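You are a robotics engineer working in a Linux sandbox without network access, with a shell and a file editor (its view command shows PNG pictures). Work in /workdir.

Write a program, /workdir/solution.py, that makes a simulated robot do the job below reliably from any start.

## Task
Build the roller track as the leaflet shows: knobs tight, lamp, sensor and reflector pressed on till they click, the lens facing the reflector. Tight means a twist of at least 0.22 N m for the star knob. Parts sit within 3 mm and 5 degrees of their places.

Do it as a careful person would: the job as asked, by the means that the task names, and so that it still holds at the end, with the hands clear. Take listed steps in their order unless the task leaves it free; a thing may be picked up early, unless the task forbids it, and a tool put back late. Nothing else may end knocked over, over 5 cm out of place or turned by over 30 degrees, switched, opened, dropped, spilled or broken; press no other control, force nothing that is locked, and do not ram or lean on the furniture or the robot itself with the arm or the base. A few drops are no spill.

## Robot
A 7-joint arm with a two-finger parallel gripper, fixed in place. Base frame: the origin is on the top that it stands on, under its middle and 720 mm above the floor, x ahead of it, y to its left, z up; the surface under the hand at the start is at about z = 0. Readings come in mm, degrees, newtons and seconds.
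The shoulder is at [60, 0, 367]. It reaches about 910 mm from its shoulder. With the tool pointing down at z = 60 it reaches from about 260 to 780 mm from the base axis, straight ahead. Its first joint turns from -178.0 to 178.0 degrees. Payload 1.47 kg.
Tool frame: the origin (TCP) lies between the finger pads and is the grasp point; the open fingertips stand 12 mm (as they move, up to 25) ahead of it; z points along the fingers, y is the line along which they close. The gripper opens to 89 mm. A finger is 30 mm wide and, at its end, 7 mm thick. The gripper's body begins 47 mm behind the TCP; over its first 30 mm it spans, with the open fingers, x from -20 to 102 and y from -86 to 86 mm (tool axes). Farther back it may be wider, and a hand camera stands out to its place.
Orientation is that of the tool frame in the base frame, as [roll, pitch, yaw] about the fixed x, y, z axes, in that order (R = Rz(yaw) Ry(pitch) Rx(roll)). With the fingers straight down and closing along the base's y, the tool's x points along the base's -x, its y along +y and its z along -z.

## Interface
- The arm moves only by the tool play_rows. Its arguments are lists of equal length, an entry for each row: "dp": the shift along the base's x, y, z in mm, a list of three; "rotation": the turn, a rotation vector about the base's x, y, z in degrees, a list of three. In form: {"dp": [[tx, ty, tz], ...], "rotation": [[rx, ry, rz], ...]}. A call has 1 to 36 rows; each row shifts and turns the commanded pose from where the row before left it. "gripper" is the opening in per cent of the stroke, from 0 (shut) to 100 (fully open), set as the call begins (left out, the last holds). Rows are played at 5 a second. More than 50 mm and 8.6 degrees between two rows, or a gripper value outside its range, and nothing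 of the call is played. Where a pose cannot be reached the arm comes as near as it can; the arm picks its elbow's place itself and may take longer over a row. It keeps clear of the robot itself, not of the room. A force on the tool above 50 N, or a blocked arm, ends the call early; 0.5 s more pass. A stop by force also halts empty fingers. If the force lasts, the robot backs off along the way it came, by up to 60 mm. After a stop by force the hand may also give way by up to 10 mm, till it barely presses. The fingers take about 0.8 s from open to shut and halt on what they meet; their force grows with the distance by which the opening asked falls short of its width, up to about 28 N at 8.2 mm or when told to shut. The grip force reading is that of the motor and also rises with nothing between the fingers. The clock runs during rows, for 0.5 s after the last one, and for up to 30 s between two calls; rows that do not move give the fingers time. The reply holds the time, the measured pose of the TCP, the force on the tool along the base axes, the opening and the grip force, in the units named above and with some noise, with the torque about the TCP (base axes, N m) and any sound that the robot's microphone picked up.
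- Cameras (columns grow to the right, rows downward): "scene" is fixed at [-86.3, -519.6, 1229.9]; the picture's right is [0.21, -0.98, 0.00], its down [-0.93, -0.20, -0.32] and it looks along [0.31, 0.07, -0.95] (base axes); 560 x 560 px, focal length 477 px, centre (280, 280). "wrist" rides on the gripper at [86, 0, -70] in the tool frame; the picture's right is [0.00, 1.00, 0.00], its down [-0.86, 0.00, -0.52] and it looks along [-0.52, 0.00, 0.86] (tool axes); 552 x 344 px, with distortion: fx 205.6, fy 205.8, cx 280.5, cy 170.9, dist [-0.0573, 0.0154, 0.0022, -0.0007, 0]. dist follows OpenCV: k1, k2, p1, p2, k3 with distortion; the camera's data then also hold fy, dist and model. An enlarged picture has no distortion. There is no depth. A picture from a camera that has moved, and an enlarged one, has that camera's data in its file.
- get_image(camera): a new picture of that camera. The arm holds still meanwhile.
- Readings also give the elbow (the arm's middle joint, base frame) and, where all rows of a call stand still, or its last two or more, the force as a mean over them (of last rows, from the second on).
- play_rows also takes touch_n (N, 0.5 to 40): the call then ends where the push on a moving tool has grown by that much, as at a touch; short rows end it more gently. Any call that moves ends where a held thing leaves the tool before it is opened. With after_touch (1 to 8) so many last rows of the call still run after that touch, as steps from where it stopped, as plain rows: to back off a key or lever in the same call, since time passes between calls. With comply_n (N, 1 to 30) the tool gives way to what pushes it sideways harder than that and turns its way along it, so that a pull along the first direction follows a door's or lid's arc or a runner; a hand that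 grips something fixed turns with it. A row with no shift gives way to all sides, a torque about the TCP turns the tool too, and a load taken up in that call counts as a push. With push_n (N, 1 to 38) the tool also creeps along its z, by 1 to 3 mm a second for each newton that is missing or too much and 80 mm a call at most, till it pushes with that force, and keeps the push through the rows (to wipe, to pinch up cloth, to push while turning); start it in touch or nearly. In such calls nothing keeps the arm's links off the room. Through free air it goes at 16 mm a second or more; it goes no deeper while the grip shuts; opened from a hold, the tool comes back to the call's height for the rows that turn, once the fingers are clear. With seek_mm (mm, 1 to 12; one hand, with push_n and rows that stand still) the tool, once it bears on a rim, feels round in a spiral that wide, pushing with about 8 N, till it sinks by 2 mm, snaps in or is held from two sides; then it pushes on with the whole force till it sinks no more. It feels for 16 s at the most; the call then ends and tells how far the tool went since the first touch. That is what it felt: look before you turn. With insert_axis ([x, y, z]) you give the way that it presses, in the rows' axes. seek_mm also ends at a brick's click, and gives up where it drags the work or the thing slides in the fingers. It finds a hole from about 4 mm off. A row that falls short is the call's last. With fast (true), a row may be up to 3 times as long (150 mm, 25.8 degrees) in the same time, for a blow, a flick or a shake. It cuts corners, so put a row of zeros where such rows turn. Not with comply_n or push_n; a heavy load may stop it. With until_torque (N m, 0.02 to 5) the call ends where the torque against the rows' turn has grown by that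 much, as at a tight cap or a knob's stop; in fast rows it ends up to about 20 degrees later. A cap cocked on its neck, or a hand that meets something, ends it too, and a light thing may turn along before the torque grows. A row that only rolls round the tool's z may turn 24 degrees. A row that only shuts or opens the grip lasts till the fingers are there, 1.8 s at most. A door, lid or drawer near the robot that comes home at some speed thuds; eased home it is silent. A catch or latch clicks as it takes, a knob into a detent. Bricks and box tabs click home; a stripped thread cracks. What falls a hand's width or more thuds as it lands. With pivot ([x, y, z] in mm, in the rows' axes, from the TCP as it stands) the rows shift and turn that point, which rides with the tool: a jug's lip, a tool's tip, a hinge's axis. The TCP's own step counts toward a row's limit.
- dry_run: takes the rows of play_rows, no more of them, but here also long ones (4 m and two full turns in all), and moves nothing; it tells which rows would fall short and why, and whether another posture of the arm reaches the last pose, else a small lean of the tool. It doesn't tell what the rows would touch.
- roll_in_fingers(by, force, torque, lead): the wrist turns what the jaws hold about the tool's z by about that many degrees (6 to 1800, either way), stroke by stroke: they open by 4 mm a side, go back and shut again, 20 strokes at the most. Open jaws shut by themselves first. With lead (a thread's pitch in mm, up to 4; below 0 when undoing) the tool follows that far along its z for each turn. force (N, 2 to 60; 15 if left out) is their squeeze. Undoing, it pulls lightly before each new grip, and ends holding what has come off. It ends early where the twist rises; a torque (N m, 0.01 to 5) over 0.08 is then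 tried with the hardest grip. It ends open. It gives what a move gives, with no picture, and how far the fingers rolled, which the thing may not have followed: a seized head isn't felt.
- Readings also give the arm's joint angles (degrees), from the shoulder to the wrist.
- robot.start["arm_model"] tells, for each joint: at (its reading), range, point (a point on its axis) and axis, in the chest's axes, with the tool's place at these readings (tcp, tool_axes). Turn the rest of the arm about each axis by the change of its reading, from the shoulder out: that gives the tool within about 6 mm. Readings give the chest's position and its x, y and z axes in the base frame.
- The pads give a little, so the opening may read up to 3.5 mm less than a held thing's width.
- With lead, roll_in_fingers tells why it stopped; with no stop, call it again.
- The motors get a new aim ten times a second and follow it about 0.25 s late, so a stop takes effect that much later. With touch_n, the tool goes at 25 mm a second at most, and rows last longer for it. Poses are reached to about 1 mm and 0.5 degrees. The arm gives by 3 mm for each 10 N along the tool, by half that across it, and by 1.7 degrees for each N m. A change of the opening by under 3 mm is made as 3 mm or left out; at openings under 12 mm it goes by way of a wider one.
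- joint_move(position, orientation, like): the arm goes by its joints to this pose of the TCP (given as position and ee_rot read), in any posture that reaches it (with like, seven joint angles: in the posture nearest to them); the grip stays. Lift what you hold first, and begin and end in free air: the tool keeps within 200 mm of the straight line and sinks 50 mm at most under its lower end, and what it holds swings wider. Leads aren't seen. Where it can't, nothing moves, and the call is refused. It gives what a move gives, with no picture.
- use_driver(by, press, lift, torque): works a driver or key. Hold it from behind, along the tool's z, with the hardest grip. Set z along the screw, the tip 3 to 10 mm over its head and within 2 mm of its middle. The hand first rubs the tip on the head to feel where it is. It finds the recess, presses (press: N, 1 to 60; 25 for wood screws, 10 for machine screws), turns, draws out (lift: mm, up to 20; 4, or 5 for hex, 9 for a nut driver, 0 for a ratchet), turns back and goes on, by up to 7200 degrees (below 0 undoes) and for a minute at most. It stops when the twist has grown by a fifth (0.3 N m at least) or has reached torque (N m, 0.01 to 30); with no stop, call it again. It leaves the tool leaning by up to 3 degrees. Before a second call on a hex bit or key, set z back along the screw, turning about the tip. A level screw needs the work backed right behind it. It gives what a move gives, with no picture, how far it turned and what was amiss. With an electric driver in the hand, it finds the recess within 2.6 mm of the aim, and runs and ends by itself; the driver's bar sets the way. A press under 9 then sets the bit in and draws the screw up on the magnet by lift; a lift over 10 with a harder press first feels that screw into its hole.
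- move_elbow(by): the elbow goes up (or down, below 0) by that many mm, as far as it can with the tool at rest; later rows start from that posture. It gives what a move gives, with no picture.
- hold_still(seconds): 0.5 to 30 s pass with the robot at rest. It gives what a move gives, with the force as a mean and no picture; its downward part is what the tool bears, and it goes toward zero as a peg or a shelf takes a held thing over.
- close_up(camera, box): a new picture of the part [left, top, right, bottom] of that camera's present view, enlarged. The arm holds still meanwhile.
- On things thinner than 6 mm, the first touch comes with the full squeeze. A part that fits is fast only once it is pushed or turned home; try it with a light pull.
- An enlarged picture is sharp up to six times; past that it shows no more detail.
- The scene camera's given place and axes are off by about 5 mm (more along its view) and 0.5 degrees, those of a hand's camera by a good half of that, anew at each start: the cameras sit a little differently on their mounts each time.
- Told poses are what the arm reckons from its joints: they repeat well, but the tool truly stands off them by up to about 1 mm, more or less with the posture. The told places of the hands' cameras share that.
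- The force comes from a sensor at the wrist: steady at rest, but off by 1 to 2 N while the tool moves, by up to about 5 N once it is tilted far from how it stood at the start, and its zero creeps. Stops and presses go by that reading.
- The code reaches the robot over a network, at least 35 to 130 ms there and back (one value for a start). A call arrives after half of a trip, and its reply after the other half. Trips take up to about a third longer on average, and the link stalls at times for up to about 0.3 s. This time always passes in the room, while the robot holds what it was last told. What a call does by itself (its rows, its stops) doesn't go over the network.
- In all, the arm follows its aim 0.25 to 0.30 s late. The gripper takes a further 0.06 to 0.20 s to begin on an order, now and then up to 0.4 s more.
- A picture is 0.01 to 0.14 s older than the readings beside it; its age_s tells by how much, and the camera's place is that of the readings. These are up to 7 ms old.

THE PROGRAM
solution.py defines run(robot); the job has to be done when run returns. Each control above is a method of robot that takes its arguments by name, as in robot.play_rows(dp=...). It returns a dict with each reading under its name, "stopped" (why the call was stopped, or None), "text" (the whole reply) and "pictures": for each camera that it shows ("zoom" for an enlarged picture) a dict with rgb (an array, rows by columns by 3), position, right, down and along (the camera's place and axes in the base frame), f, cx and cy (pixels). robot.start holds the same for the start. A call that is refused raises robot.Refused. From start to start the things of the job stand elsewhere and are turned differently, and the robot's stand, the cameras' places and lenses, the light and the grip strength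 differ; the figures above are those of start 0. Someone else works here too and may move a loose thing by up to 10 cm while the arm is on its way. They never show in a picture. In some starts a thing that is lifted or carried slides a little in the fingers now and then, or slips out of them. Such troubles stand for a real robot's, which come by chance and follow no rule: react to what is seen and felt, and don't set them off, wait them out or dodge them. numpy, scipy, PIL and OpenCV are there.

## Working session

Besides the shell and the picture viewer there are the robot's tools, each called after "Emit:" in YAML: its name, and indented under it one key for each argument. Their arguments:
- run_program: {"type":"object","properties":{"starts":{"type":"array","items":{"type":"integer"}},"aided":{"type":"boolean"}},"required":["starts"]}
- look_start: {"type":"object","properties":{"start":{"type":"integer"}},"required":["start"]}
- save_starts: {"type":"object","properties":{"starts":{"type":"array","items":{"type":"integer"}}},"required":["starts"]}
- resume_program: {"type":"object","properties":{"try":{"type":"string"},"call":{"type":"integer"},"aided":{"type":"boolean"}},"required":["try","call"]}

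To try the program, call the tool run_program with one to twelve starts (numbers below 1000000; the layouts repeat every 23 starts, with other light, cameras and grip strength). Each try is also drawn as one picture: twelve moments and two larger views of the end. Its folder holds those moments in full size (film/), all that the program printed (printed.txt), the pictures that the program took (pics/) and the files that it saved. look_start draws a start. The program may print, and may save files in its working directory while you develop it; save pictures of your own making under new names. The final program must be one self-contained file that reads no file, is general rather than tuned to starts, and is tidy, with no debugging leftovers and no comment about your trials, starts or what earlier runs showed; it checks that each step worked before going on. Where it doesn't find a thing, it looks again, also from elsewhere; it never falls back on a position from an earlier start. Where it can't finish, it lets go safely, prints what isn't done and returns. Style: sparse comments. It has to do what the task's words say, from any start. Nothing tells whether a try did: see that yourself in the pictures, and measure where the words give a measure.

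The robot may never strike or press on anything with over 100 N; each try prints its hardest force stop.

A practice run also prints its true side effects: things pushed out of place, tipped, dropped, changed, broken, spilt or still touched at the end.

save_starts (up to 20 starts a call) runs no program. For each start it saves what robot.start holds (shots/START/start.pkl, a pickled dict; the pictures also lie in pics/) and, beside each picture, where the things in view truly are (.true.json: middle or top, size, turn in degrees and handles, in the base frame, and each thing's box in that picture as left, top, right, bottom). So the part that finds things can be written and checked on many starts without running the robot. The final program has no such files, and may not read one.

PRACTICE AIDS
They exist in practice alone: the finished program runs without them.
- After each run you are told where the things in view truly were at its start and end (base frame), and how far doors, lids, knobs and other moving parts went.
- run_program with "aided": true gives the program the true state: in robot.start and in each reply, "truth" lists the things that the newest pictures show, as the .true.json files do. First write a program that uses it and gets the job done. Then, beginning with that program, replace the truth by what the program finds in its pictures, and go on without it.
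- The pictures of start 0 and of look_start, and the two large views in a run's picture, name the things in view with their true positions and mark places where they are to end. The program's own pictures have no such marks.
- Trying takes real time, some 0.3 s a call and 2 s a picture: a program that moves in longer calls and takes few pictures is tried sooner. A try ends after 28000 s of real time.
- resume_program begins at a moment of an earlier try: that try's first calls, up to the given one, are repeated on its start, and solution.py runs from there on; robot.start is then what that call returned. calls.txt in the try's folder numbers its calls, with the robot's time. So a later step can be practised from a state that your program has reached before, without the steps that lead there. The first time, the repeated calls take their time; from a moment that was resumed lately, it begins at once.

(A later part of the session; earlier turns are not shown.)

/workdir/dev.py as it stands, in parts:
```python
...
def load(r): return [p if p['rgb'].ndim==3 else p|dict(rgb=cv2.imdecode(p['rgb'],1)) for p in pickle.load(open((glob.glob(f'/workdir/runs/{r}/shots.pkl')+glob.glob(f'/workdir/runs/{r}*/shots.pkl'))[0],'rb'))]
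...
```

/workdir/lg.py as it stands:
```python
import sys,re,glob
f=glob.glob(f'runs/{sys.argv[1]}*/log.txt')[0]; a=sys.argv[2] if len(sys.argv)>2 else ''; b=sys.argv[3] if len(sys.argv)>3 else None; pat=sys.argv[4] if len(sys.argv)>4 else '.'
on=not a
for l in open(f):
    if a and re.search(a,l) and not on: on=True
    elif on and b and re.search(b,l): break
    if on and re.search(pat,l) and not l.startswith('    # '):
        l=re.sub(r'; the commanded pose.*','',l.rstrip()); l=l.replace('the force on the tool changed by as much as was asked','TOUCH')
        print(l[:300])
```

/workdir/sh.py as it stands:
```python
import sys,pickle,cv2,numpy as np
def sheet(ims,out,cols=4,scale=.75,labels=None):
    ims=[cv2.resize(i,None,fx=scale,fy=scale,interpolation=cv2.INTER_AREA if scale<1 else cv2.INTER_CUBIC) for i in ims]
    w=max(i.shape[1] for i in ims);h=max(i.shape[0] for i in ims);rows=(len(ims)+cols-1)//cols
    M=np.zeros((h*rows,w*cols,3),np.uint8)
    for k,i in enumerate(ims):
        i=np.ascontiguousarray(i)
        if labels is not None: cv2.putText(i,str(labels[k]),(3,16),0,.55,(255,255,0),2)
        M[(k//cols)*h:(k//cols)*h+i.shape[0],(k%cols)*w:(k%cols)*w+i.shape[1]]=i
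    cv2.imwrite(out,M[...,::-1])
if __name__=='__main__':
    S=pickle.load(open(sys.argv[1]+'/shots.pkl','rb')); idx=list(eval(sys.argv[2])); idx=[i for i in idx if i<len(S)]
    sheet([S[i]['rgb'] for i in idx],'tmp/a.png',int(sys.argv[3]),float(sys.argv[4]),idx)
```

Emit:
run_program:
  starts: [0,2,3,4,5,6]
  aided: true

```text
start 0: the program ran to its end; ended at 746 s after 502 calls; force stops 3, the hardest at 50 N; side effects: none; picture: runs/017_start0/film.png
truly, at the start (base frame, mm): steel roller middle [63.0, -297.0, 15.0], turned 29.0 degrees; steel roller middle [195.0, -17.0, 21.0], turned -90.0 degrees; steel roller middle [195.0, -79.0, 21.0], turned -90.0 degrees; steel roller middle [428.0, 110.0, 15.0], turned 74.0 degrees; steel roller middle [351.0, -17.0, 21.0], turned -90.0 degrees; brake roller middle [351.0, -79.0, 21.0], turned -90.0 degrees; guide rail middle [356.0, -370.0, 11.0], turned -90.0 degrees; guide rail middle [422.0, -752.0, 11.0], turned -142.0 degrees; end stop middle [171.0, -669.0, 23.0], turned -72.0 degrees; star knob middle [233.0, -309.0, 18.0], turned -79.0 degrees; star knob middle [-42.0, -552.0, 18.0], turned 148.0 degrees; star knob middle [66.0, -405.0, 18.0], turned -145.0 degrees; star knob middle [76.0, -483.0, 18.0], turned 144.0 degrees; light sensor middle [232.0, -375.0, 25.0], turned -17.0 degrees; reflector middle [579.0, -490.0, 27.0], turned 94.0 degrees; signal lamp middle [244.0, -781.0, 26.0], turned -93.0 degrees
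truly, at the end (base frame, mm): steel roller middle [233.0, -211.0, 44.0], turned 90.0 degrees; steel roller middle [265.0, -134.0, 15.0], turned 89.0 degrees; steel roller middle [234.0, -367.0, 44.0], turned -90.0 degrees; steel roller middle [234.0, -314.0, 44.0], turned 90.0 degrees; steel roller middle [232.0, -263.0, 44.0], turned -90.0 degrees; brake roller middle [351.0, -79.0, 21.0], turned -90.0 degrees; guide rail middle [356.0, -370.0, 11.0], turned -90.0 degrees; guide rail middle [422.0, -752.0, 11.0], turned -142.0 degrees; end stop middle [171.0, -669.0, 23.0], turned -72.0 degrees; star knob middle [-17.0, -461.0, 18.0], turned -120.0 degrees; star knob middle [-42.0, -552.0, 18.0], turned 148.0 degrees; star knob middle [66.0, -405.0, 18.0], turned -145.0 degrees; star knob middle [76.0, -483.0, 18.0], turned 144.0 degrees; light sensor middle [-17.0, -361.0, 25.0], turned 0.0 degrees; reflector middle [579.0, -490.0, 27.0], turned 94.0 degrees; signal lamp middle [244.0, -781.0, 26.0], turned -93.0 degrees
FAILED Trouble("the steel roller isn't in sight") 4

start 2: the program ran to its end; ended at 1660 s after 1146 calls; force stops 0; side effects: none; picture: runs/017_start2/film.png
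truly, at the start (base frame, mm): steel roller middle [272.0, -78.0, 15.0], turned -87.0 degrees; steel roller middle [245.0, 33.0, 21.0], turned -90.0 degrees; steel roller middle [102.0, -248.0, 15.0], turned 179.0 degrees; steel roller middle [472.0, 168.0, 15.0], turned 70.0 degrees; steel roller middle [401.0, 33.0, 21.0], turned -90.0 degrees; brake roller middle [401.0, -29.0, 21.0], turned -90.0 degrees; guide rail middle [429.0, -247.0, 11.0], turned -101.0 degrees; guide rail middle [430.0, -579.0, 11.0], turned 93.0 degrees; end stop middle [278.0, -276.0, 23.0], turned 174.0 degrees; star knob middle [267.0, -786.0, 18.0], turned -71.0 degrees; star knob middle [268.0, -391.0, 18.0], turned 137.0 degrees; star knob middle [320.0, -554.0, 18.0], turned -137.0 degrees; star knob middle [76.0, -571.0, 18.0], turned -134.0 degrees; light sensor middle [566.0, -528.0, 25.0], turned 0.0 degrees; reflector middle [163.0, -557.0, 27.0], turned 2.0 degrees; signal lamp middle [204.0, -640.0, 26.0], turned 17.0 degrees
truly, at the end (base frame, mm): steel roller middle [283.0, -369.0, 44.0], turned -90.0 degrees; steel roller middle [284.0, -264.0, 44.0], turned -90.0 degrees; steel roller middle [286.0, -161.0, 44.0], turned -90.0 degrees; steel roller middle [283.0, -213.0, 44.0], turned 90.0 degrees; steel roller middle [283.0, -316.0, 44.0], turned -91.0 degrees; brake roller middle [283.0, -421.0, 44.0], turned -90.0 degrees; guide rail middle [204.0, -290.0, 63.0], turned 90.0 degrees; guide rail middle [364.0, -291.0, 63.0], turned -90.0 degrees; end stop middle [4.0, -341.0, 23.0], turned -180.0 degrees; star knob middle [267.0, -786.0, 18.0], turned -71.0 degrees; star knob middle [369.0, -200.0, 73.0], turned -45.0 degrees; star knob middle [320.0, -554.0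, 18.0], turned -137.0 degrees; star knob middle [76.0, -571.0, 18.0], turned -134.0 degrees; light sensor middle [566.0, -528.0, 25.0], turned 0.0 degrees; reflector middle [163.0, -557.0, 27.0], turned 2.0 degrees; signal lamp middle [204.0, -640.0, 26.0], turned 17.0 degrees
FAILED Trouble("the knob doesn't get tight") 8

start 3: the program ran to its end; ended at 1265 s after 885 calls; force stops 0; side effects: none; picture: runs/017_start3/film.png
truly, at the start (base frame, mm): steel roller middle [245.0, 195.0, 21.0], turned -90.0 degrees; steel roller middle [245.0, 133.0, 21.0], turned -90.0 degrees; steel roller middle [245.0, 71.0, 21.0], turned -90.0 degrees; steel roller middle [562.0, 176.0, 15.0], turned 97.0 degrees; steel roller middle [401.0, 133.0, 21.0], turned -90.0 degrees; brake roller middle [401.0, 71.0, 21.0], turned -90.0 degrees; guide rail middle [434.0, -146.0, 11.0], turned 86.0 degrees; guide rail middle [452.0, -465.0, 11.0], turned -90.0 degrees; end stop middle [364.0, -418.0, 23.0], turned -91.0 degrees; star knob middle [360.0, -535.0, 18.0], turned 27.0 degrees; star knob middle [306.0, -330.0, 18.0], turned 165.0 degrees; star knob middle [98.0, -275.0, 18.0], turned -34.0 degrees; star knob middle [130.0, -444.0, 18.0], turned -159.0 degrees; light sensor middle [227.0, -522.0, 25.0], turned 68.0 degrees; reflector middle [134.0, -675.0, 27.0], turned -22.0 degrees; signal lamp middle [550.0, -613.0, 26.0], turned -151.0 degrees
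truly, at the end (base frame, mm): steel roller middle [284.0, -269.0, 44.0], turned -90.0 degrees; steel roller middle [283.0, -164.0, 44.0], turned 90.0 degrees; steel roller middle [284.0, -111.0, 44.0], turned -90.0 degrees; steel roller middle [284.0, -61.0, 44.0], turned 90.0 degrees; steel roller middle [282.0, -216.0, 44.0], turned -90.0 degrees; brake roller middle [284.0, -321.0, 44.0], turned -90.0 degrees; guide rail middle [203.0, -191.0, 63.0], turned 90.0 degrees; guide rail middle [362.0, -189.0, 63.0], turned -90.0 degrees; end stop middle [364.0, -418.0, 23.0], turned -91.0 degrees; star knob middle [360.0, -535.0, 18.0], turned 27.0 degrees; star knob middle [63.0, -362.0, 18.0], turned -90.0 degrees; star knob middle [369.0, -100.0, 73.0], turned 40.0 degrees; star knob middle [130.0, -444.0, 18.0], turned -159.0 degrees; light sensor middle [227.0, -522.0, 25.0], turned 68.0 degrees; reflector middle [134.0, -675.0, 27.0], turned -22.0 degrees; signal lamp middle [550.0, -613.0, 26.0], turned -151.0 degrees
FAILED Trouble('a part is caught') 8

start 4: the program ran to its end; ended at 1628 s after 1042 calls; force stops 0; side effects: none; picture: runs/017_start4/film.png
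truly, at the start (base frame, mm): steel roller middle [245.0, 95.0, 21.0], turned -90.0 degrees; steel roller middle [58.0, -196.0, 15.0], turned -55.0 degrees; steel roller middle [324.0, -83.0, 15.0], turned 90.0 degrees; steel roller middle [420.0, 142.0, 20.0], turned 4.0 degrees; steel roller middle [401.0, 33.0, 21.0], turned -90.0 degrees; brake roller middle [287.0, -222.0, 15.0], turned -25.0 degrees; guide rail middle [428.0, -272.0, 11.0], turned -96.0 degrees; guide rail middle [431.0, -637.0, 11.0], turned -169.0 degrees; end stop middle [86.0, -664.0, 23.0], turned 82.0 degrees; star knob middle [106.0, -332.0, 18.0], turned 27.0 degrees; star knob middle [93.0, -475.0, 18.0], turned 107.0 degrees; star knob middle [312.0, -453.0, 18.0], turned -113.0 degrees; star knob middle [314.0, -354.0, 18.0], turned -129.0 degrees; light sensor middle [231.0, -725.0, 25.0], turned -108.0 degrees; reflector middle [232.0, -588.0, 27.0], turned -170.0 degrees; signal lamp middle [360.0, -766.0, 26.0], turned 22.0 degrees
truly, at the end (base frame, mm): steel roller middle [283.0, -265.0, 44.0], turned -90.0 degrees; steel roller middle [283.0, -160.0, 44.0], turned 90.0 degrees; steel roller middle [282.0, -368.0, 44.0], turned 90.0 degrees; steel roller middle [284.0, -315.0, 44.0], turned -90.0 degrees; steel roller middle [284.0, -213.0, 44.0], turned -90.0 degrees; brake roller middle [283.0, -420.0, 44.0], turned 90.0 degrees; guide rail middle [203.0, -291.0, 63.0], turned 90.0 degrees; guide rail middle [363.0, -291.0, 63.0], turned -90.0 degrees; end stop middle [86.0, -664.0, 23.0], turned 82.0 degrees; star knob middle [369.0, -200.0, 73.0], turned 142.0 degrees; star knob middle [93.0, -475.0, 18.0], turned 107.0 degrees; star knob middle [25.0, -542.0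, 15.0], turned 38.0 degrees; star knob middle [132.0, -571.0, 18.0], turned 150.0 degrees; light sensor middle [231.0, -725.0, 25.0], turned -108.0 degrees; reflector middle [232.0, -588.0, 27.0], turned -170.0 degrees; signal lamp middle [360.0, -766.0, 26.0], turned 22.0 degrees
FAILED Trouble("the knob doesn't get tight") 8

start 5: the program ran to its end; ended at 1199 s after 906 calls; force stops 0; side effects: none; picture: runs/017_start5/film.png
truly, at the start (base frame, mm): steel roller middle [245.0, 95.0, 21.0], turned -90.0 degrees; steel roller middle [245.0, 33.0, 21.0], turned -90.0 degrees; steel roller middle [89.0, -263.0, 15.0], turned 131.0 degrees; steel roller middle [401.0, 95.0, 21.0], turned -90.0 degrees; steel roller middle [401.0, 33.0, 21.0], turned -90.0 degrees; brake roller middle [401.0, -29.0, 21.0], turned -90.0 degrees; guide rail middle [420.0, -223.0, 11.0], turned -84.0 degrees; guide rail middle [500.0, -607.0, 11.0], turned -97.0 degrees; end stop middle [68.0, -621.0, 23.0], turned -170.0 degrees; star knob middle [424.0, -479.0, 18.0], turned -6.0 degrees; star knob middle [240.0, -549.0, 18.0], turned -53.0 degrees; star knob middle [134.0, -541.0, 18.0], turned 170.0 degrees; star knob middle [355.0, -726.0, 18.0], turned 155.0 degrees; light sensor middle [63.0, -358.0, 25.0], turned 84.0 degrees; reflector middle [127.0, -597.0, 27.0], turned -47.0 degrees; signal lamp middle [152.0, -482.0, 26.0], turned -64.0 degrees
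truly, at the end (base frame, mm): steel roller middle [283.0, -369.0, 44.0], turned -90.0 degrees; steel roller middle [283.0, -264.0, 44.0], turned 90.0 degrees; steel roller middle [284.0, -159.0, 44.0], turned -90.0 degrees; steel roller middle [283.0, -213.0, 44.0], turned -90.0 degrees; steel roller middle [283.0, -316.0, 44.0], turned -90.0 degrees; brake roller middle [282.0, -421.0, 44.0], turned -90.0 degrees; guide rail middle [203.0, -291.0, 63.0], turned 89.0 degrees; guide rail middle [364.0, -291.0, 63.0], turned -90.0 degrees; end stop middle [68.0, -621.0, 23.0], turned -170.0 degrees; star knob middle [424.0, -479.0, 18.0], turned -6.0 degrees; star knob middle [369.0, -200.0, 73.0], turned 74.0 degrees; star knob middle [134.0, -541.0, 18.0], turned 170.0 degrees; star knob middle [355.0, -726.0, 18.0], turned 155.0 degrees; light sensor middle [63.0, -358.0, 25.0], turned 84.0 degrees; reflector middle [127.0, -597.0, 27.0], turned -47.0 degrees; signal lamp middle [152.0, -482.0, 26.0], turned -64.0 degrees
FAILED Trouble("the knob doesn't get tight") 8

start 6: the program ran to its end; ended at 1052 s after 756 calls; force stops 0; side effects: none; picture: runs/017_start6/film.png
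truly, at the start (base frame, mm): steel roller middle [177.0, 170.0, 21.0], turned -45.0 degrees; steel roller middle [221.0, 126.0, 21.0], turned -45.0 degrees; steel roller middle [414.0, -28.0, 15.0], turned 10.0 degrees; steel roller middle [365.0, 412.0, 15.0], turned -79.0 degrees; steel roller middle [331.0, 236.0, 21.0], turned -45.0 degrees; brake roller middle [375.0, 192.0, 21.0], turned -45.0 degrees; guide rail middle [550.0, 75.0, 11.0], turned -42.0 degrees; guide rail middle [863.0, -80.0, 11.0], turned 116.0 degrees; end stop middle [381.0, -305.0, 23.0], turned 92.0 degrees; star knob middle [358.0, -172.0, 18.0], turned -160.0 degrees; star knob middle [514.0, -387.0, 18.0], turned 129.0 degrees; star knob middle [623.0, -448.0, 18.0], turned -120.0 degrees; star knob middle [658.0, -340.0, 18.0], turned -38.0 degrees; light sensor middle [734.0, -149.0, 25.0], turned -149.0 degrees; reflector middle [567.0, -158.0, 27.0], turned 53.0 degrees; signal lamp middle [736.0, -384.0, 26.0], turned -143.0 degrees
truly, at the end (base frame, mm): steel roller middle [495.0, -94.0, 44.0], turned -45.0 degrees; steel roller middle [421.0, -21.0, 44.0], turned -45.0 degrees; steel roller middle [442.0, -44.0, 15.0], turned 173.0 degrees; steel roller middle [459.0, -57.0, 44.0], turned -45.0 degrees; steel roller middle [384.0, 17.0, 44.0], turned -45.0 degrees; brake roller middle [375.0, 192.0, 21.0], turned -45.0 degrees; guide rail middle [550.0, 75.0, 11.0], turned -42.0 degrees; guide rail middle [863.0, -80.0, 11.0], turned 116.0 degrees; end stop middle [381.0, -305.0, 23.0], turned 92.0 degrees; star knob middle [358.0, -172.0, 18.0], turned -160.0 degrees; star knob middle [514.0, -387.0, 18.0], turned 129.0 degrees; star knob middle [623.0, -448.0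, 18.0], turned -120.0 degrees; star knob middle [658.0, -340.0, 18.0], turned -38.0 degrees; light sensor middle [734.0, -149.0, 25.0], turned -149.0 degrees; reflector middle [415.0, -396.0, 27.0], turned 120.0 degrees; signal lamp middle [736.0, -384.0, 26.0], turned -143.0 degrees
FAILED Trouble("the steel roller isn't in sight") 4
```

```bash
cd /workdir; python3 lg.py 017_start5 2>/dev/null | head -0; awk '/^STEP 8/{on=1} on' runs/017_start5/log.txt | grep -v "^    # \|in hand" | sed -e 's/ q\[[^]]*\]//' -e "s/{'stopped.*//" | awk '/touch \[/{on=1} on' | grep -n "turned from\|twists\|TROUBLE" | head -30 | cut -c1-220
```

```text
8:  turned from 0 twist -0.03 width 30.0 False
14:  turned from 0 twist -0.03 width 30.0 False
20:  turned from 0 twist -0.01 width 30.0 False
26:  turned from 0 twist -0.03 width 30.0 False
32:  turned from 0 twist -0.03 width 30.0 False
38:  turned from -0 twist -0.03 width 30.0 False
44:  turned from 0 twist -0.04 width 30.0 False
50:  turned from 0 twist -0.08 width 30.0 False
56:  turned from -0 twist 0.11 width 30.0 stopped in row 3: the torque grew by the amount asked; the commanded pose is now the measured one
63:  twists [-0.17, -0.19, -0.15, -0.22, -0.28, -0.24] 30.0
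69:  turned from 23 twist 0.18 width 30.0 stopped in row 2: the torque grew by the amount asked; the commanded pose is now the measured one
80:  twists [-0.36, -0.36, -0.44, -0.43, -0.4, -0.55] 30.4
86:  turned from -20 twist 0.47 width 30.0 stopped in row 2: the torque grew by the amount asked; the commanded pose is now the measured one
97:  twists [-0.58, -0.67, -0.68, -0.72, -0.71, -0.66] 31.2
103:  turned from -1 twist 0.12 width 31.2 stopped in row 2: the torque grew by the amount asked; the commanded pose is now the measured one
112:  twists [-0.66, -0.68, -0.61, -0.69] 32.4
118:  turned from 10 twist 0.22 width 32.4 stopped in row 2: the torque grew by the amount asked; the commanded pose is now the measured one
119:TROUBLE the knob doesn't get tight
124:TROUBLE a part is caught
152:  turned from -5 twist 0.1 width 30.0 stopped in row 2: the torque grew by the amount asked; the commanded pose is now the measured one
156:  twists [-0.71, -0.79, -0.61] 31.2
162:  turned from 3 twist 0.15 width 31.6 stopped in row 2: the torque grew by the amount asked; the commanded pose is now the measured one
170:  twists [-0.71, -0.74, -0.78] 32.4
176:  turned from 11 twist 0.25 width 32.4 stopped in row 2: the torque grew by the amount asked; the commanded pose is now the measured one
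186:  twists [-0.79, -0.61, -0.73, -0.64, -0.6] 33.6
192:  turned from 26 twist 0.46 width 33.6 stopped in row 2: the torque grew by the amount asked; the commanded pose is now the measured one
203:  twists [-0.48, -0.49, -0.43, -0.41, -0.3, -0.32] 32.4
209:  turned from -16 twist 0.56 width 31.9 stopped in row 2: the torque grew by the amount asked; the commanded pose is now the measured one
220:  twists [-0.3, -0.23, -0.15, -0.23, -0.56, -0.78] 30.8
226:  turned from 3 twist 0.08 width 30.8 stopped in row 2: the torque grew by the amount asked; the commanded pose is now the measured one
```

```bash
cd /workdir && awk '/^STEP 8/{on=1} on' runs/017_start5/log.txt | grep -v "^    # \|in hand" | sed -e 's/ q\[[^]]*\]//' -e "s/{'stopped.*//" | awk '/touch \[/{on=1} on' | sed -n '1,3p;49,80p' | cut -c1-200
```

```text
  touch [ 0.63678845 -0.39621683  6.22645795]
    . 426.1 play_ [-1.8 -1.5 0.0] {'push_n': 5 'comply_n': 2 'insert_axis': [0 0 -1] 'until_torque': 0.2} p[367.5 -200.7 108.3] r[179.9 0.3 -150.2] F[1.9 -1.0 5.9] T[0.13 0.19 0.04] w30.0/27.9  
    . 427.5 play_ [0.0 0.0 0.0] {'gripper': 49.4} p[367.3 -200.6 108.2] r[179.9 0.3 -150.2] F[0.34 0.03 0.23] T[-0.01 0.01 0.01] w43.9/0.0  
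    . 535.6 play_ [-0.3 0.8 -0.7] {'until_torque': 0.1} p[368.3 -200.2 102.8] r[180.0 0.1 -149.9] F[5.8 -1.0 -0.2] T[0.11 0.08 0.08] w30.0/28.1  
  turned from 0 twist -0.08 width 30.0 False
    . 537.2 play_ [0.0 0.0 0.0] {'gripper': 49.4} p[368.4 -200.2 102.7] r[-180.0 0.1 -150.1] F[0.09 0.05 -0.18] T[0.0 0.01 0.0] w43.9/0.1  
    . 540.1 play_ [-0.8 -1.0 0.0] {'fast': True} p[365.5 -200.1 103.6] r[179.9 0.1 90.2] F[-0.3 0.4 0.0] T[-0.06 -0.03 -0.01] w43.9/0.0  
    . 540.9 play_ [2.2 -0.4 -0.4] {} p[367.7 -200.6 102.2] r[179.9 0.1 90.0] F[-0.2 0.1 -0.1] T[-0.01 -0.04 0.01] w43.9/0.1  
    . 542.0 play_ [0.0 0.0 0.0] {'gripper': 0.0} p[368.1 -200.9 103.6] r[-180.0 -0.3 90.1] F[-0.23 1.16 1.52] T[-0.06 0.04 0.02] w30.0/27.4  
    . 543.0 play_ [-0.2 1.0 -0.7] {'until_torque': 0.1} p[368.0 -200.9 103.6] r[-180.0 -0.3 84.1] F[0.1 0.4 0.0] T[-0.01 0.0 -0.11] w30.0/27.9 stopped in row 3: the torque grew by the amount asked; th
  turned from -0 twist 0.11 width 30.0 stopped in row 3: the torque grew by the amount asked; the commanded pose is now the measured one
    . 543.8 play_ [-0.0 -0.0 0.0] {} p[368.0 -200.9 103.6] r[-180.0 -0.3 81.8] F[0.2 -0.1 -0.4] T[0.0 0.09 0.17] w30.0/28.3  
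    . 544.6 play_ [-0.0 -0.0 0.0] {} p[367.9 -200.9 103.6] r[-179.9 -0.3 78.9] F[0.1 0.3 -0.5] T[-0.1 0.06 0.19] w30.0/27.6  
    . 545.4 play_ [-0.0 -0.0 0.0] {} p[367.9 -200.9 103.6] r[-180.0 -0.2 75.8] F[-0.7 -0.1 -0.2] T[-0.1 0.08 0.15] w30.0/28.3  
    . 546.2 play_ [-0.0 -0.0 0.0] {} p[367.9 -200.9 103.5] r[-179.9 -0.2 72.9] F[0.0 0.3 0.2] T[-0.19 0.11 0.22] w30.0/27.7  
    . 547.0 play_ [-0.0 -0.0 0.0] {} p[367.8 -200.9 103.5] r[-179.9 -0.2 70.0] F[-0.4 0.3 0.4] T[0.05 -0.03 0.28] w30.0/28.0  
    . 547.8 play_ [-0.0 -0.0 0.0] {} p[367.8 -200.8 103.5] r[-179.9 -0.2 67.2] F[0.3 -0.4 -0.3] T[-0.16 -0.02 0.24] w30.0/28.0  
  twists [-0.17, -0.19, -0.15, -0.22, -0.28, -0.24] 30.0
    . 548.7 play_ [0.0 0.0 0.0] {'gripper': 49.4} p[367.8 -200.8 103.5] r[180.0 -0.2 66.6] F[-0.14 0.4 0.1] T[-0.09 -0.02 -0.01] w43.9/0.1  
    . 549.5 play_ [0.0 0.0 0.0] {'fast': True} p[367.8 -200.8 103.5] r[180.0 -0.2 66.6] F[-0.16 0.44 0.14] T[-0.07 -0.02 -0.01] w43.9/0.0  
    . 550.3 play_ [-0.1 0.3 -0.3] {} p[367.8 -200.9 103.5] r[180.0 -0.2 67.2] F[-0.2 0.5 0.0] T[-0.06 -0.01 -0.01] w43.9/0.0  
    . 551.5 play_ [0.0 0.0 0.0] {'gripper': 0.0} p[367.8 -200.9 103.5] r[180.0 -0.2 67.2] F[-0.28 0.55 0.23] T[-0.2 0.06 0.05] w30.0/27.7  
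    . 552.3 play_ [0.1 0.8 -0.7] {'until_torque': 0.1} p[367.8 -200.8 103.5] r[-180.0 -0.2 66.6] F[0.5 0.8 0.1] T[-0.15 0.15 -0.18] w30.0/27.5 stopped in row 2: the torque grew by the amount asked; th
  turned from 23 twist 0.18 width 30.0 stopped in row 2: the torque grew by the amount asked; the commanded pose is now the measured one
    . 553.5 play_ [0.0 0.0 0.0] {'gripper': 49.4} p[367.8 -200.9 103.5] r[-179.9 -0.2 67.2] F[-0.17 0.31 0.08] T[-0.04 0.0 0.01] w43.9/0.0  
    . 554.3 play_ [0.0 0.0 0.0] {'fast': True} p[367.8 -200.9 103.5] r[-180.0 -0.2 67.2] F[-0.23 0.22 0.08] T[-0.02 -0.04 0.01] w43.9/0.1  
    . 555.1 play_ [-0.1 0.4 -0.3] {} p[367.8 -200.8 103.5] r[180.0 -0.2 66.4] F[-0.3 0.2 0.2] T[-0.03 -0.05 0.0] w43.9/0.0  
    . 556.8 play_ [0.0 0.0 0.0] {'gripper': 0.0} p[367.8 -200.8 103.5] r[-179.9 -0.2 66.4] F[-0.35 0.15 0.26] T[-0.11 0.13 -0.04] w30.0/27.8  
    . 557.6 play_ [-0.0 -0.0 0.0] {} p[367.7 -200.8 103.5] r[180.0 -0.2 63.9] F[-0.2 -0.2 0.5] T[-0.08 0.21 0.36] w30.0/27.9  
    . 558.4 play_ [-0.0 0.0 0.0] {} p[367.7 -200.8 103.5] r[180.0 -0.1 60.9] F[0.8 -1.4 -0.5] T[0.0 -0.23 0.36] w30.0/28.0  
    . 559.1 play_ [-0.0 0.0 0.0] {} p[367.7 -200.8 103.5] r[-179.9 -0.1 58.1] F[0.4 -1.2 -0.2] T[-0.15 -0.27 0.44] w30.0/28.3  
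    . 559.9 play_ [-0.0 0.0 0.0] {} p[367.7 -200.7 103.5] r[-179.9 -0.1 55.3] F[-2.0 0.6 -0.5] T[-0.26 -0.26 0.43] w30.0/27.8  
    . 560.7 play_ [-0.0 0.0 0.0] {} p[367.6 -200.7 103.4] r[-179.9 -0.1 52.4] F[-2.1 1.0 0.8] T[-0.31 -0.21 0.4] w30.0/28.5  
    . 561.5 play_ [-0.0 0.0 0.0] {} p[367.6 -200.6 103.4] r[180.0 0.0 49.5] F[-1.2 -0.1 1.7] T[0.22 0.15 0.55] w30.4/28.2  
  twists [-0.36, -0.36, -0.44, -0.43, -0.4, -0.55] 30.4
```

```bash
cd /workdir && grep -ho "'heard': [^}]*" runs/017*/log.txt | sort | uniq -c; python3 ls.py 017_start0 'STEP 1 ' | grep -v lump | cut -c1-190 | head -70
```

```text
      1 'heard': 'thud' 'stopped in row 9': 'the held thing left the tool; the commanded pose is now the measured one'
STEP 1 steel roller calls 113 t 182.9
 grasp steel roller cost 1.2 hold [0. 0. 0.] open 52 direct True z [0.04 -0. -1. ] rest 0
 sight#34 steel roller [350.7 -17.6 20.9] moved [-0.4 -0.6 -1. 0. 2.5 0.4] score 0.51
  hand#35 H0 -0.1 0.1 -0.1 -0.5 0.81
  hand#36 H0 0.3 0.1 0.2 0.6 0.75
 touch [-0.5 -0.2 0.4]
 confirm#37 steel roller off [-1.5 -0.3 0. 0. 0. -0.1] quality 0.74 tones 0.75
STEP 2 steel roller calls 134 t 220.6
 grasp steel roller cost 0.4 hold [0. 0. 0.] open 44 direct True z [0.01 -0. -1. ] rest 0
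 sight#38 steel roller [426. 110.1 13.8] moved [1.7 2.7 -0.4 -0. 1. 0.7] score 0.54
  hand#39 H0 3.1 -0. -1.1 -1.3 0.74
  hand#40 H0 0.3 0.3 -0.6 0.6 0.78
 touch [0.9 -0.4 1.1]
 confirm#41 steel roller off [0.7 0.7 0. 0. 0. -0.2] quality 0.70 tones 0.74
STEP 3 steel roller calls 155 t 263.9
 grasp steel roller cost 4.8 hold [0. 0. 0.] open 52 direct True z [-0.31 0. -0.95] rest 0
 sight#42 steel roller [194.6 -78.9 21.3] moved [0.4 -0. 1.5 0. 0.3 0.3] score 0.48
  hand#43 H0 -0.1 0.1 -1. -0.1 0.71
  hand#44 H0 -0.3 -0.2 0.3 -0. 0.71
 touch [0.5 -0.0 -0.1]
 confirm#45 steel roller off [0. -0.3 0. 0. 0. -0. ] quality 0.46 tones 0.70
STEP 4 steel roller calls 175 t 300.6
 grasp steel roller cost 4.3 hold [0. 0. 0.] open 52 direct True z [-0.31 0. -0.95] rest 0
 sight#46 steel roller [194.9 -17.2 21.2] moved [0.2 -0. 0.8 0. 0.4 0.7] score 0.42
  hand#47 H0 0.6 0. -0.7 0.3 0.79
   ! 323.9 stopped in row 8: the held thing left the tool; the commanded pose is now the measured one {'stopped in row 8': 'the held thing left the tool; the com
TROUBLE the steel roller slipped out
 known 11
   ! 342.9 stopped in row 12: the force on the tool passed its limit at 50 N (the readings are from after the stop); the commanded pose is now the measured one {
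TROUBLE stopped in row 12: the force on the tool passed its limit at 50 N (the readings are from after the stop); the commanded pose is now the measured one
 known 11
 examined steel roller [235.6 -315.2 68.8] up [0.2 0. 0.98] yaw -180 [0.12, 0.11]
 known 11
TROUBLE the steel roller isn't in sight
 known 11
 known 11
TROUBLE the steel roller isn't in sight
 known 11
   ! 497.6 stopped in row 12: the force on the tool passed its limit at 50 N (the readings are from after the stop); the commanded pose is now the measured one {
TROUBLE stopped in row 12: the force on the tool passed its limit at 50 N (the readings are from after the stop); the commanded pose is now the measured one
 known 11
 examined steel roller [234.9 -314.8 65.6] up [-0.24 0. 0.97] yaw 1 [0.15, 0.14]
 known 11
TROUBLE the steel roller isn't in sight
 examined steel roller [276.6 -306. 63.4] up [0.09 -0. 1. ] yaw -90 [0.38, 0.19]
 known 11
 known 11
TROUBLE the steel roller isn't in sight
 known 11
   ! 667.9 stopped in row 12: the force on the tool passed its limit at 50 N (the readings are from after the stop); the commanded pose is now the measured one {
TROUBLE stopped in row 12: the force on the tool passed its limit at 50 N (the readings are from after the stop); the commanded pose is now the measured one
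 known 11
 examined steel roller [232.2 -315. 69.8] up [0.31 0. 0.95] yaw -180 [0.11, 0.11]
 known 11
TROUBLE the steel roller isn't in sight
Traceback (most recent call last):
<run_path>.Trouble: the steel roller isn't in sight
```

```bash
cd /workdir && python3 ls.py 017_start6 'STEP 0 ' | grep -v lump | cut -c1-170 | head -90
```

```text
STEP 0 steel roller calls 58 t 80.0
 grasp reflector cost 0.0 hold [0. 0.1 41. ] open 31 direct False z [0. 0. -1.] rest 0
 sight#24 reflector [569.3 -160. 27. ] moved [0.5 0.3 0. 0. 0. 0.7] score 0.68
  hand#25 H0 -0.5 -0.6 0.3 0. 0.63
 park reflector at [417. -396. 0.] up [0. 0. 1.] z [-0. 0. -1.]
  hand#26 H0 0.3 -0.3 0.3 -0. 0.69
 grasp steel roller cost 1.0 hold [0. 0. 0.] open 39 direct True z [0. -0.01 -1. ] rest 0
 sight#27 steel roller [415.6 -28.5 15.3] moved [-0.7 -0.5 0.4 0. 0.4 -0.2] score 0.68
TROUBLE the fingers met something
   ! 146.8 {'out of reach approached as far as the arm can': "row 11 (row 11: the arm would meet the robot's body; short by 19.0 mm and 6.0 degrees)"}
TROUBLE the arm fell short
 known 16
 grasp steel roller cost 1.9 hold [0. 0. 0.] open 52 direct True z [-0.18 0.21 -0.96] rest 0
 sight#36 steel roller [230.4 114.7 53.6] moved [6.8 -3.1 2.4 0. 3. -0.2] score 0.32
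   ! 177.7 {'out of reach approached as far as the arm can': "row 2 (row 2: the arm would meet the robot's body; short by 5.0 mm and 7.0 degrees)"}
TROUBLE the arm fell short
   ! 193.8 {'out of reach approached as far as the arm can': "row 4 (row 4: the arm would meet the robot's body; short by 12.0 mm and 3.0 degrees)"}
TROUBLE the arm fell short
 known 16
 grasp steel roller cost 1.7 hold [0. 0. 0.] open 52 direct True z [-0. -0. -1.] rest 0
 sight#46 steel roller [331.9 236.6 22.1] moved [0.6 -0.7 1.3 -0. -1.1 0. ] score 0.63
  hand#47 H0 -0.9 0. 0.8 -0.8 0.82
  hand#48 H0 -0.1 -0.1 -0.3 0.4 0.76
 touch [-0.0 0.0 0.4]
 confirm#49 steel roller off [-0.4 0.9 0. 0. 0. -0.3] quality 0.82 tones 0.77
STEP 1 steel roller calls 160 t 244.7
 grasp steel roller cost 1.9 hold [0. 0. 0.] open 44 direct True z [-0.07 -0.07 -1. ] rest 0
 sight#50 steel roller [221.1 126. 20.8] moved [0.7 -0.4 -0.2 0. 0.8 0.1] score 0.67
  hand#51 H0 0.6 0. -0.4 -0. 0.78
  hand#52 H0 0.1 0.2 0.3 0.2 0.79
 touch [-0.3 0.2 0.3]
 confirm#53 steel roller off [-0.5 0.4 0. 0. 0. 0.4] quality 0.83 tones 0.81
STEP 2 steel roller calls 181 t 280.4
 grasp steel roller cost 0.5 hold [0. 0. 0.] open 52 direct True z [-0.04 -0.01 -1. ] rest 0
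 sight#54 steel roller [363.6 411.5 14.4] moved [-1. -1. -1.6 -0. -3.9 0.4] score 0.52
  hand#55 H0 2.7 0.4 -1.2 -1.4 0.68
  hand#56 H0 -0.3 0.1 0.1 0.2 0.79
 touch [0.3 0.4 2.1]
 confirm#57 steel roller off [0.9 -0.3 0. 0. 0. -0.1] quality 0.85 tones 0.80
STEP 3 steel roller calls 202 t 322.4
 drag steel roller cost 40.0 by [70. 71. 0.]
 sight#58 steel roller [186.7 169.3 35.2] moved [0.1 1.8 -0.6 0.1 -1.5 -0.8] score 0.18
 examined steel roller [185.5 170.6 35.8] up [-0.11 0. 0.99] yaw -135 [0.16, 0.0]
TROUBLE the steel roller isn't where it was
 known 12
 examined steel roller [443.3 -44. 13.5] up [0.03 0. 1. ] yaw -98 [0.14, 0.0]
 known 12
 grasp steel roller cost 6.5 hold [0. 0. 0.] open 44 direct True z [-0.28 -0.28 -0.92] rest 0
 sight#89 steel roller [176.7 169.9 21. ] moved [0.7 0.1 -0.2 0. 1. 0.2] score 0.56
  hand#90 H0 0.6 0.4 0.7 -0.2 0.57
  hand#91 H0 0.1 0.3 0.1 -0. 0.72
 touch [-0.0 0.1 2.9 ]
 felt [0.1 0.4 -1.3]
 confirm#92 steel roller off [0.9 1. 0. 0. 0. 0. ] quality 0.87 tones 0.80
STEP 4 steel roller calls 295 t 486.8
TROUBLE the steel roller isn't in sight
 known 11
 known 11
TROUBLE the steel roller isn't in sight
 known 11
 examined steel roller [442.2 -43.4 13.5] up [0.01 0. 1. ] yaw -94 [0.23, 0.0]
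 known 11
TROUBLE the steel roller isn't in sight
 known 11
 known 11
TROUBLE the steel roller isn't in sight
 known 11
 known 11
TROUBLE the steel roller isn't in sight
 known 11
 examined steel roller [442.1 -42.8 13.5] up [-0.03 0. 1. ] yaw -94 [0.17, 0.0]
 known 11
TROUBLE the steel roller isn't in sight
 known 11
 examined steel roller [444.5 -29. 16.7] up [-0. 0. 1.] yaw 80 [0.11, 0.0]
 known 11
TROUBLE the steel roller isn't in sight
 known 11
   ! 961.9 {'out of reach approached as far as the arm can': "row 5 (row 5: the arm would meet the robot's body; short by 17.0 mm and 3.0 degrees)"}
 known 11
TROUBLE the steel roller isn't in sight
 known 11
 examined steel roller [441.9 -46.4 13.6] up [0.13 0. 0.99] yaw -95 [0.26, 0.0]
 known 11
TROUBLE the steel roller isn't in sight
Traceback (most recent call last):
<run_path>.Trouble: the steel roller isn't in sight
```

```bash
cd /workdir && grep -n "known\|cand steel\|check steel\|lump\|TROUBLE\|examined" runs/017_start6/log.txt | head -60 | cut -c1-330; grep -n -B3 "robot's body" runs/017_start6/log.txt | cut -c1-210 | head -16
```

```text
52:   cand steel roller [364. 413.  16.] 11 contrast 0.95 score 0.73
53:   cand steel roller [331. 237.  21.] 45 contrast 0.92 score 0.62
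54:   cand steel roller [415. -28.  15.] 100 contrast 0.88 score 0.79
55:   cand steel roller [220. 126.  21.] 45 contrast 0.87 score 0.67
56:   cand steel roller [176. 169.  21.] 45 contrast 0.84 score 0.71
83:  known [('rail', 550, 75, 11, -42, 0.94), ('rail', 864, -80, 11, 117, 0.8), ('stop', 383, -305, 22, 2, 0.96), ('roller', 415, -28, 15, 100, 0.84), ('roller', 364, 413, 16, 11, 0.83), ('roller', 176, 169, 21, 45, 0.77), ('roller', 220, 126, 21, 45, 0.77), ('roller', 331, 237, 21, 45, 0.76), ('roller', 375, 192, 21, 45, 0.95),
124:TROUBLE the fingers met something
136:  check steel roller [416. -29.  14.] score 0.04
138:   lump steel roller [445. -45.  15.] up [0.05 0.   1.  ] fill 0.81 score 0.50 others [(0.46, 0), (0.44, 0)]
139:   lump steel roller [238. 117.  52.] up [-0.11  0.    0.99] fill 0.64 score 0.53 others [(0.51, 0), (0.47, 0), (0.3, 0)]
140:   lump steel roller [212. 124.  51.] up [-0.15  0.    0.99] fill 0.41 score 0.17 others [(0.16, 0), (0.07, 0), (0.06, 0)]
141:   lump steel roller [445. -40.  46.] up [-0.13  0.    0.99] fill 0.61 score 0.40 others [(0.24, 0), (0.19, 0), (0.18, 0)]
144:TROUBLE the arm fell short
156:  known [('rail', 550, 75, 11, -42, 0.94), ('rail', 864, -80, 11, 117, 0.8), ('stop', 383, -305, 22, 2, 0.96), ('roller', 364, 413, 16, 11, 0.83), ('roller', 176, 169, 21, 45, 0.77), ('roller', 220, 126, 21, 45, 0.77), ('roller', 331, 237, 21, 45, 0.76), ('roller', 375, 192, 21, 45, 0.95), ('lamp', 738, -385, 26, 0, 0.87), (
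169:TROUBLE the arm fell short
180:  check steel roller [177. 170.  21.] score 0.71
181:  check steel roller [331. 238.  17.] score 0.51
183:  check steel roller [239. 122.  57.] score 0.26
184:   lump steel roller [244. 161. 120.] up [0.29 0.   0.96] fill 0.41 score 0.06 others [(0.05, 0)]
185:   lump steel roller [219. 124.  23.] up [0.04 0.   1.  ] fill 0.55 score 0.36 others [(0.35, 0), (0.3, 0), (0.27, 0)]
186:   lump steel roller [186. 171.  36.] up [-0.11  0.    0.99] fill 0.52 score 0.28 others [(0.24, 0), (0.22, 0)]
187:   lump steel roller [335. 236.  31.] up [0.01 0.   1.  ] fill 0.54 score 0.30 others [(0.28, 0), (0.27, 0), (0.26, 0)]
190:TROUBLE the arm fell short
201:  check steel roller [221. 126.  21.] score 0.70
202:  check steel roller [331. 238.  18.] score 0.53
204:  check steel roller [179. 170.  25.] score 0.65
205:  known [('rail', 550, 75, 11, -42, 0.94), ('rail', 864, -80, 11, 117, 0.8), ('stop', 383, -305, 22, 2, 0.96), ('roller', 364, 413, 16, 11, 0.83), ('roller', 176, 169, 21, 45, 0.77), ('roller', 220, 126, 21, 45, 0.77), ('roller', 331, 237, 21, 45, 0.76), ('roller', 375, 192, 21, 45, 0.95), ('lamp', 738, -385, 26, 0, 0.87), (
322:   lump steel roller [180. 170.  33.] up [0.03 0.   1.  ] fill 0.36 score 0.16 others [(0.15, 0), (0.14, 0)]
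323:   lump steel roller [152. 177.  94.] up [-0.79  0.15  0.6 ] fill 0.14 score 0.00 others []
324:  examined steel roller [185.5 170.6  35.8] up [-0.11  0.    0.99] yaw -135 [0.16, 0.0]
325:TROUBLE the steel roller isn't where it was
334:  check steel roller [176. 170.  23.] score 0.68
336:   lump steel roller [468. 464. 102.] up [0.14 0.   0.99] fill 0.44 score 0.04 others [(0.03, 0)]
337:   lump steel roller [177. 170.  23.] up [0.03 0.   1.  ] fill 0.41 score 0.30 others [(0.27, 0), (0.26, 0)]
338:   lump steel roller [154. 147.  25.] up [-0.08  0.    1.  ] fill 0.27 score 0.12 others [(0.0, 0)]
339:   lump steel roller [177. 199. 106.] up [0.08 0.14 0.99] fill 0.15 score 0.00 others []
340:  known [('rail', 550, 75, 11, -42, 0.94), ('rail', 864, -80, 11, 117, 0.8), ('stop', 383, -305, 22, 2, 0.96), ('roller', 176, 169, 21, 45, 0.77), ('roller', 375, 192, 21, 45, 0.95), ('lamp', 738, -385, 26, 0, 0.87), ('sensor', 735, -150, 25, -148, 0.77), ('reflector', 417, -396, 27, -60, 0.76), ('knob', 515, -388, 18, 10, 0
384:  check steel roller [176. 170.  21.] score 0.67
393:   lump steel roller [951.  -2.  97.] up [0.02 0.   1.  ] fill 0.79 score 0.10 others [(0.08, 0)]
394:   lump steel roller [ 954. -347.   49.] up [-0.75 -0.    0.66] fill 0.75 score 0.13 others [(0.11, 0), (0.1, 0), (0.08, 0)]
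395:   lump steel roller [476. 496.  82.] up [-0.14  0.    0.99] fill 0.55 score 0.14 others [(0.1, 0), (0.08, 0), (0.07, 0)]
396:   lump steel roller [443. -44.  14.] up [0.03 0.   1.  ] fill 0.64 score 0.41 others [(0.38, 0), (0.2, 0), (0.19, 0)]
406:   lump steel roller [445. -36.  16.] up [-0.01 -0.42  0.91] fill 0.64 score 0.00 others []
407:   lump steel roller [427.   5.  76.] up [-0.01  0.    1.  ] fill 0.53 score 0.14 others [(0.12, 0), (0.11, 0), (0.1, 0)]
408:  examined steel roller [443.3 -44.   13.5] up [0.03 0.   1.  ] yaw -98 [0.14, 0.0]
409:  known [('rail', 550, 75, 11, -42, 0.94), ('rail', 864, -80, 11, 117, 0.8), ('stop', 383, -305, 22, 2, 0.96), ('roller', 176, 169, 21, 45, 0.77), ('roller', 375, 192, 21, 45, 0.95), ('lamp', 738, -385, 26, 0, 0.87), ('sensor', 735, -150, 25, -148, 0.77), ('reflector', 417, -396, 27, -60, 0.76), ('knob', 515, -388, 18, 10, 0
443:TROUBLE the steel roller isn't in sight
455:   lump steel roller [454. -54.  17.] up [-0.03  0.03  1.  ] fill 0.78 score 0.00 others []
456:   lump steel roller [495. -93.  17.] up [-0.02  0.05  1.  ] fill 0.77 score 0.00 others []
457:   lump steel roller [375.  28.  16.] up [ 0.01 -0.15  0.99] fill 0.79 score 0.00 others []
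458:   lump steel roller [384.  14.  46.] up [-0.01  0.    1.  ] fill 0.68 score 0.63 others [(0.43, 0), (0.22, 0), (0.14, 0)]
459:  known [('rail', 550, 75, 11, -42, 0.94), ('rail', 864, -80, 11, 117, 0.8), ('stop', 383, -305, 22, 2, 0.96), ('roller', 375, 192, 21, 45, 0.95), ('lamp', 738, -385, 26, 0, 0.87), ('sensor', 735, -150, 25, -148, 0.77), ('reflector', 417, -396, 27, -60, 0.76), ('knob', 515, -388, 18, 10, 0.93), ('knob', 625, -449, 18, 1, 0.9
512:   lump steel roller [434. 499. 104.] up [0. 0. 1.] fill 0.68 score 0.06 others [(0.05, 0), (0.01, 0)]
513:   lump steel roller [457. -58.  50.] up [-0.05  0.    1.  ] fill 0.69 score 0.58 others [(0.18, 0), (0.15, 0)]
514:   lump steel roller [ 500. -101.   16.] up [-0.01 -0.05  1.  ] fill 0.74 score 0.00 others []
515:   lump steel roller [446. -37.  16.] up [-0.01 -0.44  0.9 ] fill 0.69 score 0.00 others []
516:  known [('rail', 550, 75, 11, -42, 0.94), ('rail', 864, -80, 11, 117, 0.8), ('stop', 383, -305, 22, 2, 0.96), ('roller', 375, 192, 21, 45, 0.95), ('lamp', 738, -385, 26, 0, 0.87), ('sensor', 735, -150, 25, -148, 0.77), ('reflector', 417, -396, 27, -60, 0.76), ('knob', 515, -388, 18, 10, 0.93), ('knob', 625, -449, 18, 1, 0.9
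517:TROUBLE the steel roller isn't in sight
530:   lump steel roller [456. -55.  17.] up [ 0.01 -0.06  1.  ] fill 0.78 score 0.00 others []
531:   lump steel roller [495. -93.  17.] up [-0.01  0.01  1.  ] fill 0.77 score 0.00 others []
139-   lump steel roller [238. 117.  52.] up [-0.11  0.    0.99] fill 0.64 score 0.53 others [(0.51, 0), (0.47, 0), (0.3, 0)]
140-   lump steel roller [212. 124.  51.] up [-0.15  0.    0.99] fill 0.41 score 0.17 others [(0.16, 0), (0.07, 0), (0.06, 0)]
141-   lump steel roller [445. -40.  46.] up [-0.13  0.    0.99] fill 0.61 score 0.40 others [(0.24, 0), (0.19, 0), (0.18, 0)]
142:    . 146.8 play_ [-198.3 157.9 -57.8] {'gripper': 100.0} p[241.9 124.7 258.1] r[-180.0 0.0 139.6] F[0.5 -0.1 -0.2] T[0.02 0.08 0.01] w89.0/0.1 q[130 110 -127 160 61 121 -170]  {'out of reach approached as 
--
164-    . 175.5 move_  {'by': 200} p[240.9 92.5 251.7] r[179.9 -0.2 -82.2] F[0.2 -0.7 -0.6] T[0.1 0.03 0.0] w89.0/0.1 q[176 64 -148 170 29 73 84]  {'out of reach approached as far as the arm can': 'row 1'}
165-    . 176.6 hold_  {'seconds': 0.5} p[240.9 92.5 251.6] r[179.9 -0.2 -82.2] F[0.34 -0.57 -0.43] T[0.08 0.05 0.0] w89.0/0.0 q[176 64 -148 170 29 73 84]  
166-    # picture 37
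167:    . 177.7 play_ [17.7 38.2 -59.6] {'gripper': 100.0} p[241.3 93.2 250.6] r[179.9 -0.2 -80.0] F[0.0 -0.3 -0.4] T[0.05 0.0 0.0] w89.0/0.0 q[176 64 -148 170 30 73 81]  {'out of reach approached as far as the
--
185-   lump steel roller [219. 124.  23.] up [0.04 0.   1.  ] fill 0.55 score 0.36 others [(0.35, 0), (0.3, 0), (0.27, 0)]
186-   lump steel roller [186. 171.  36.] up [-0.11  0.    0.99] fill 0.52 score 0.28 others [(0.24, 0), (0.22, 0)]
187-   lump steel roller [335. 236.  31.] up [0.01 0.   1.  ] fill 0.54 score 0.30 others [(0.28, 0), (0.27, 0), (0.26, 0)]
188:    . 193.8 play_ [-183.1 -11.1 -74.3] {'gripper': 100.0} p[269.3 197.1 281.7] r[-180.0 0.3 134.4] F[0.5 -0.5 -0.4] T[0.07 0.08 0.0] w89.0/0.2 q[176 47 -137 153 32 68 -119]  {'out of reach approached as far
--
987-    . 959.7 hold_  {'seconds': 0.5} p[348.4 178.8 380.7] r[-179.8 -0.2 121.9] F[0.56 -1.06 -0.54] T[0.2 0.09 -0.01] w89.0/0.0 q[139 52 -130 131 38 89 -127]  
```

```bash
cd /workdir && grep -n -B2 "passed its limit" runs/017_start0/log.txt | grep -v "#" | cut -c1-200 | head -3;  grep -n "lump\|check" runs/017_start0/log.txt | head -22 | cut -c1-170; grep -n "# picture" runs/017_start0/log.txt | sed -n '48,56p'; python3 - <<'E'
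from dev import *
P=load('017_start0'); sheet([P[i]['rgb'] for i in range(48,52)],'tmp/a.png',2,0.8,list(range(48,52)))
E
```

```text
303-   lump steel roller [ 264. -342.   67.] up [ 0.04 -0.    1.  ] fill 0.51 score 0.14 others [(0.11, 0), (0.06, 0), (0.05, 0)]
304-  known [('rail', 421, -753, 11, -142, 0.94), ('rail', 356, -371, 11, -90, 0.85), ('stop', 170, -669, 22, 18, 0.83), ('roller', 351, -79, 21, 0, 0.91), ('lamp', 244, -781, 26, 0, 0.81), ('sensor',
305:    . 342.9 play_ [236.0 281.4 71.1] {'gripper': 100.0} p[563.3 54.4 375.4] r[179.9 -0.1 -83.2] F[-0.1 0.2 -0.4] T[-0.01 -0.01 -0.01] w89.0/0.0 q[-43 9 52 102 -7 73 95] stopped in row 12: the forc
299:  check brake roller [351. -80.  21.] score 0.87
300:   lump steel roller [ 233. -330.   16.] up [-0.    0.86  0.52] fill 0.81 score 0.00 others []
301:   lump steel roller [ 234. -362.   16.] up [ 0.01 -0.2   0.98] fill 0.57 score 0.00 others []
302:   lump steel roller [ 234. -210.   16.] up [-0.    0.15  0.99] fill 0.69 score 0.00 others []
303:   lump steel roller [ 264. -342.   67.] up [ 0.04 -0.    1.  ] fill 0.51 score 0.14 others [(0.11, 0), (0.06, 0), (0.05, 0)]
315:  check brake roller [351. -79.  21.] score 0.89
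316:   lump steel roller [ 232. -331.   15.] up [0.05 0.64 0.76] fill 0.80 score 0.00 others []
317:   lump steel roller [ 250. -362.   17.] up [-0.   -0.26  0.97] fill 0.57 score 0.00 others []
318:   lump steel roller [ 277. -306.   68.] up [0.02 0.   1.  ] fill 0.51 score 0.19 others [(0.07, 0), (0.06, 0), (0.02, 0)]
319:   lump steel roller [ 233. -212.   16.] up [-0.02  0.09  1.  ] fill 0.67 score 0.00 others []
363:  check end stop [ 171. -669.   22.] score 0.97
364:  check brake roller [351. -80.  20.] score 0.90
365:  check signal lamp [ 244. -781.   26.] score 0.85
366:  check light sensor [ -16. -361.   25.] score 0.77
367:  check star knob [ -42. -552.   18.] score 0.92
368:  check star knob [  77. -483.   18.] score 0.90
369:  check star knob [  66. -406.   18.] score 0.95
370:  check star knob [ -17. -461.   18.] score 0.93
371:   lump steel roller [619. 195.  99.] up [ 0.14 -0.    0.99] fill 0.75 score 0.08 others [(0.07, 0)]
372:   lump steel roller [ 233. -372.   15.] up [-0.01  0.58  0.82] fill 0.77 score 0.00 others []
373:   lump steel roller [ 231. -366.   53.] up [0.02 0.   1.  ] fill 0.73 score 0.61 others [(0.6, 0), (0.46, 0), (0.26, 0)]
374:   lump steel roller [ 236. -315.   69.] up [0.2  0.   0.98] fill 0.70 score 0.29 others [(0.28, 0), (0.27, 0), (0.26, 0)]
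283:    # picture 47
292:    # picture 48
293:    # picture 49
297:    # picture 50
298:    # picture 51
309:    # picture 52
310:    # picture 53
313:    # picture 54
314:    # picture 55
```

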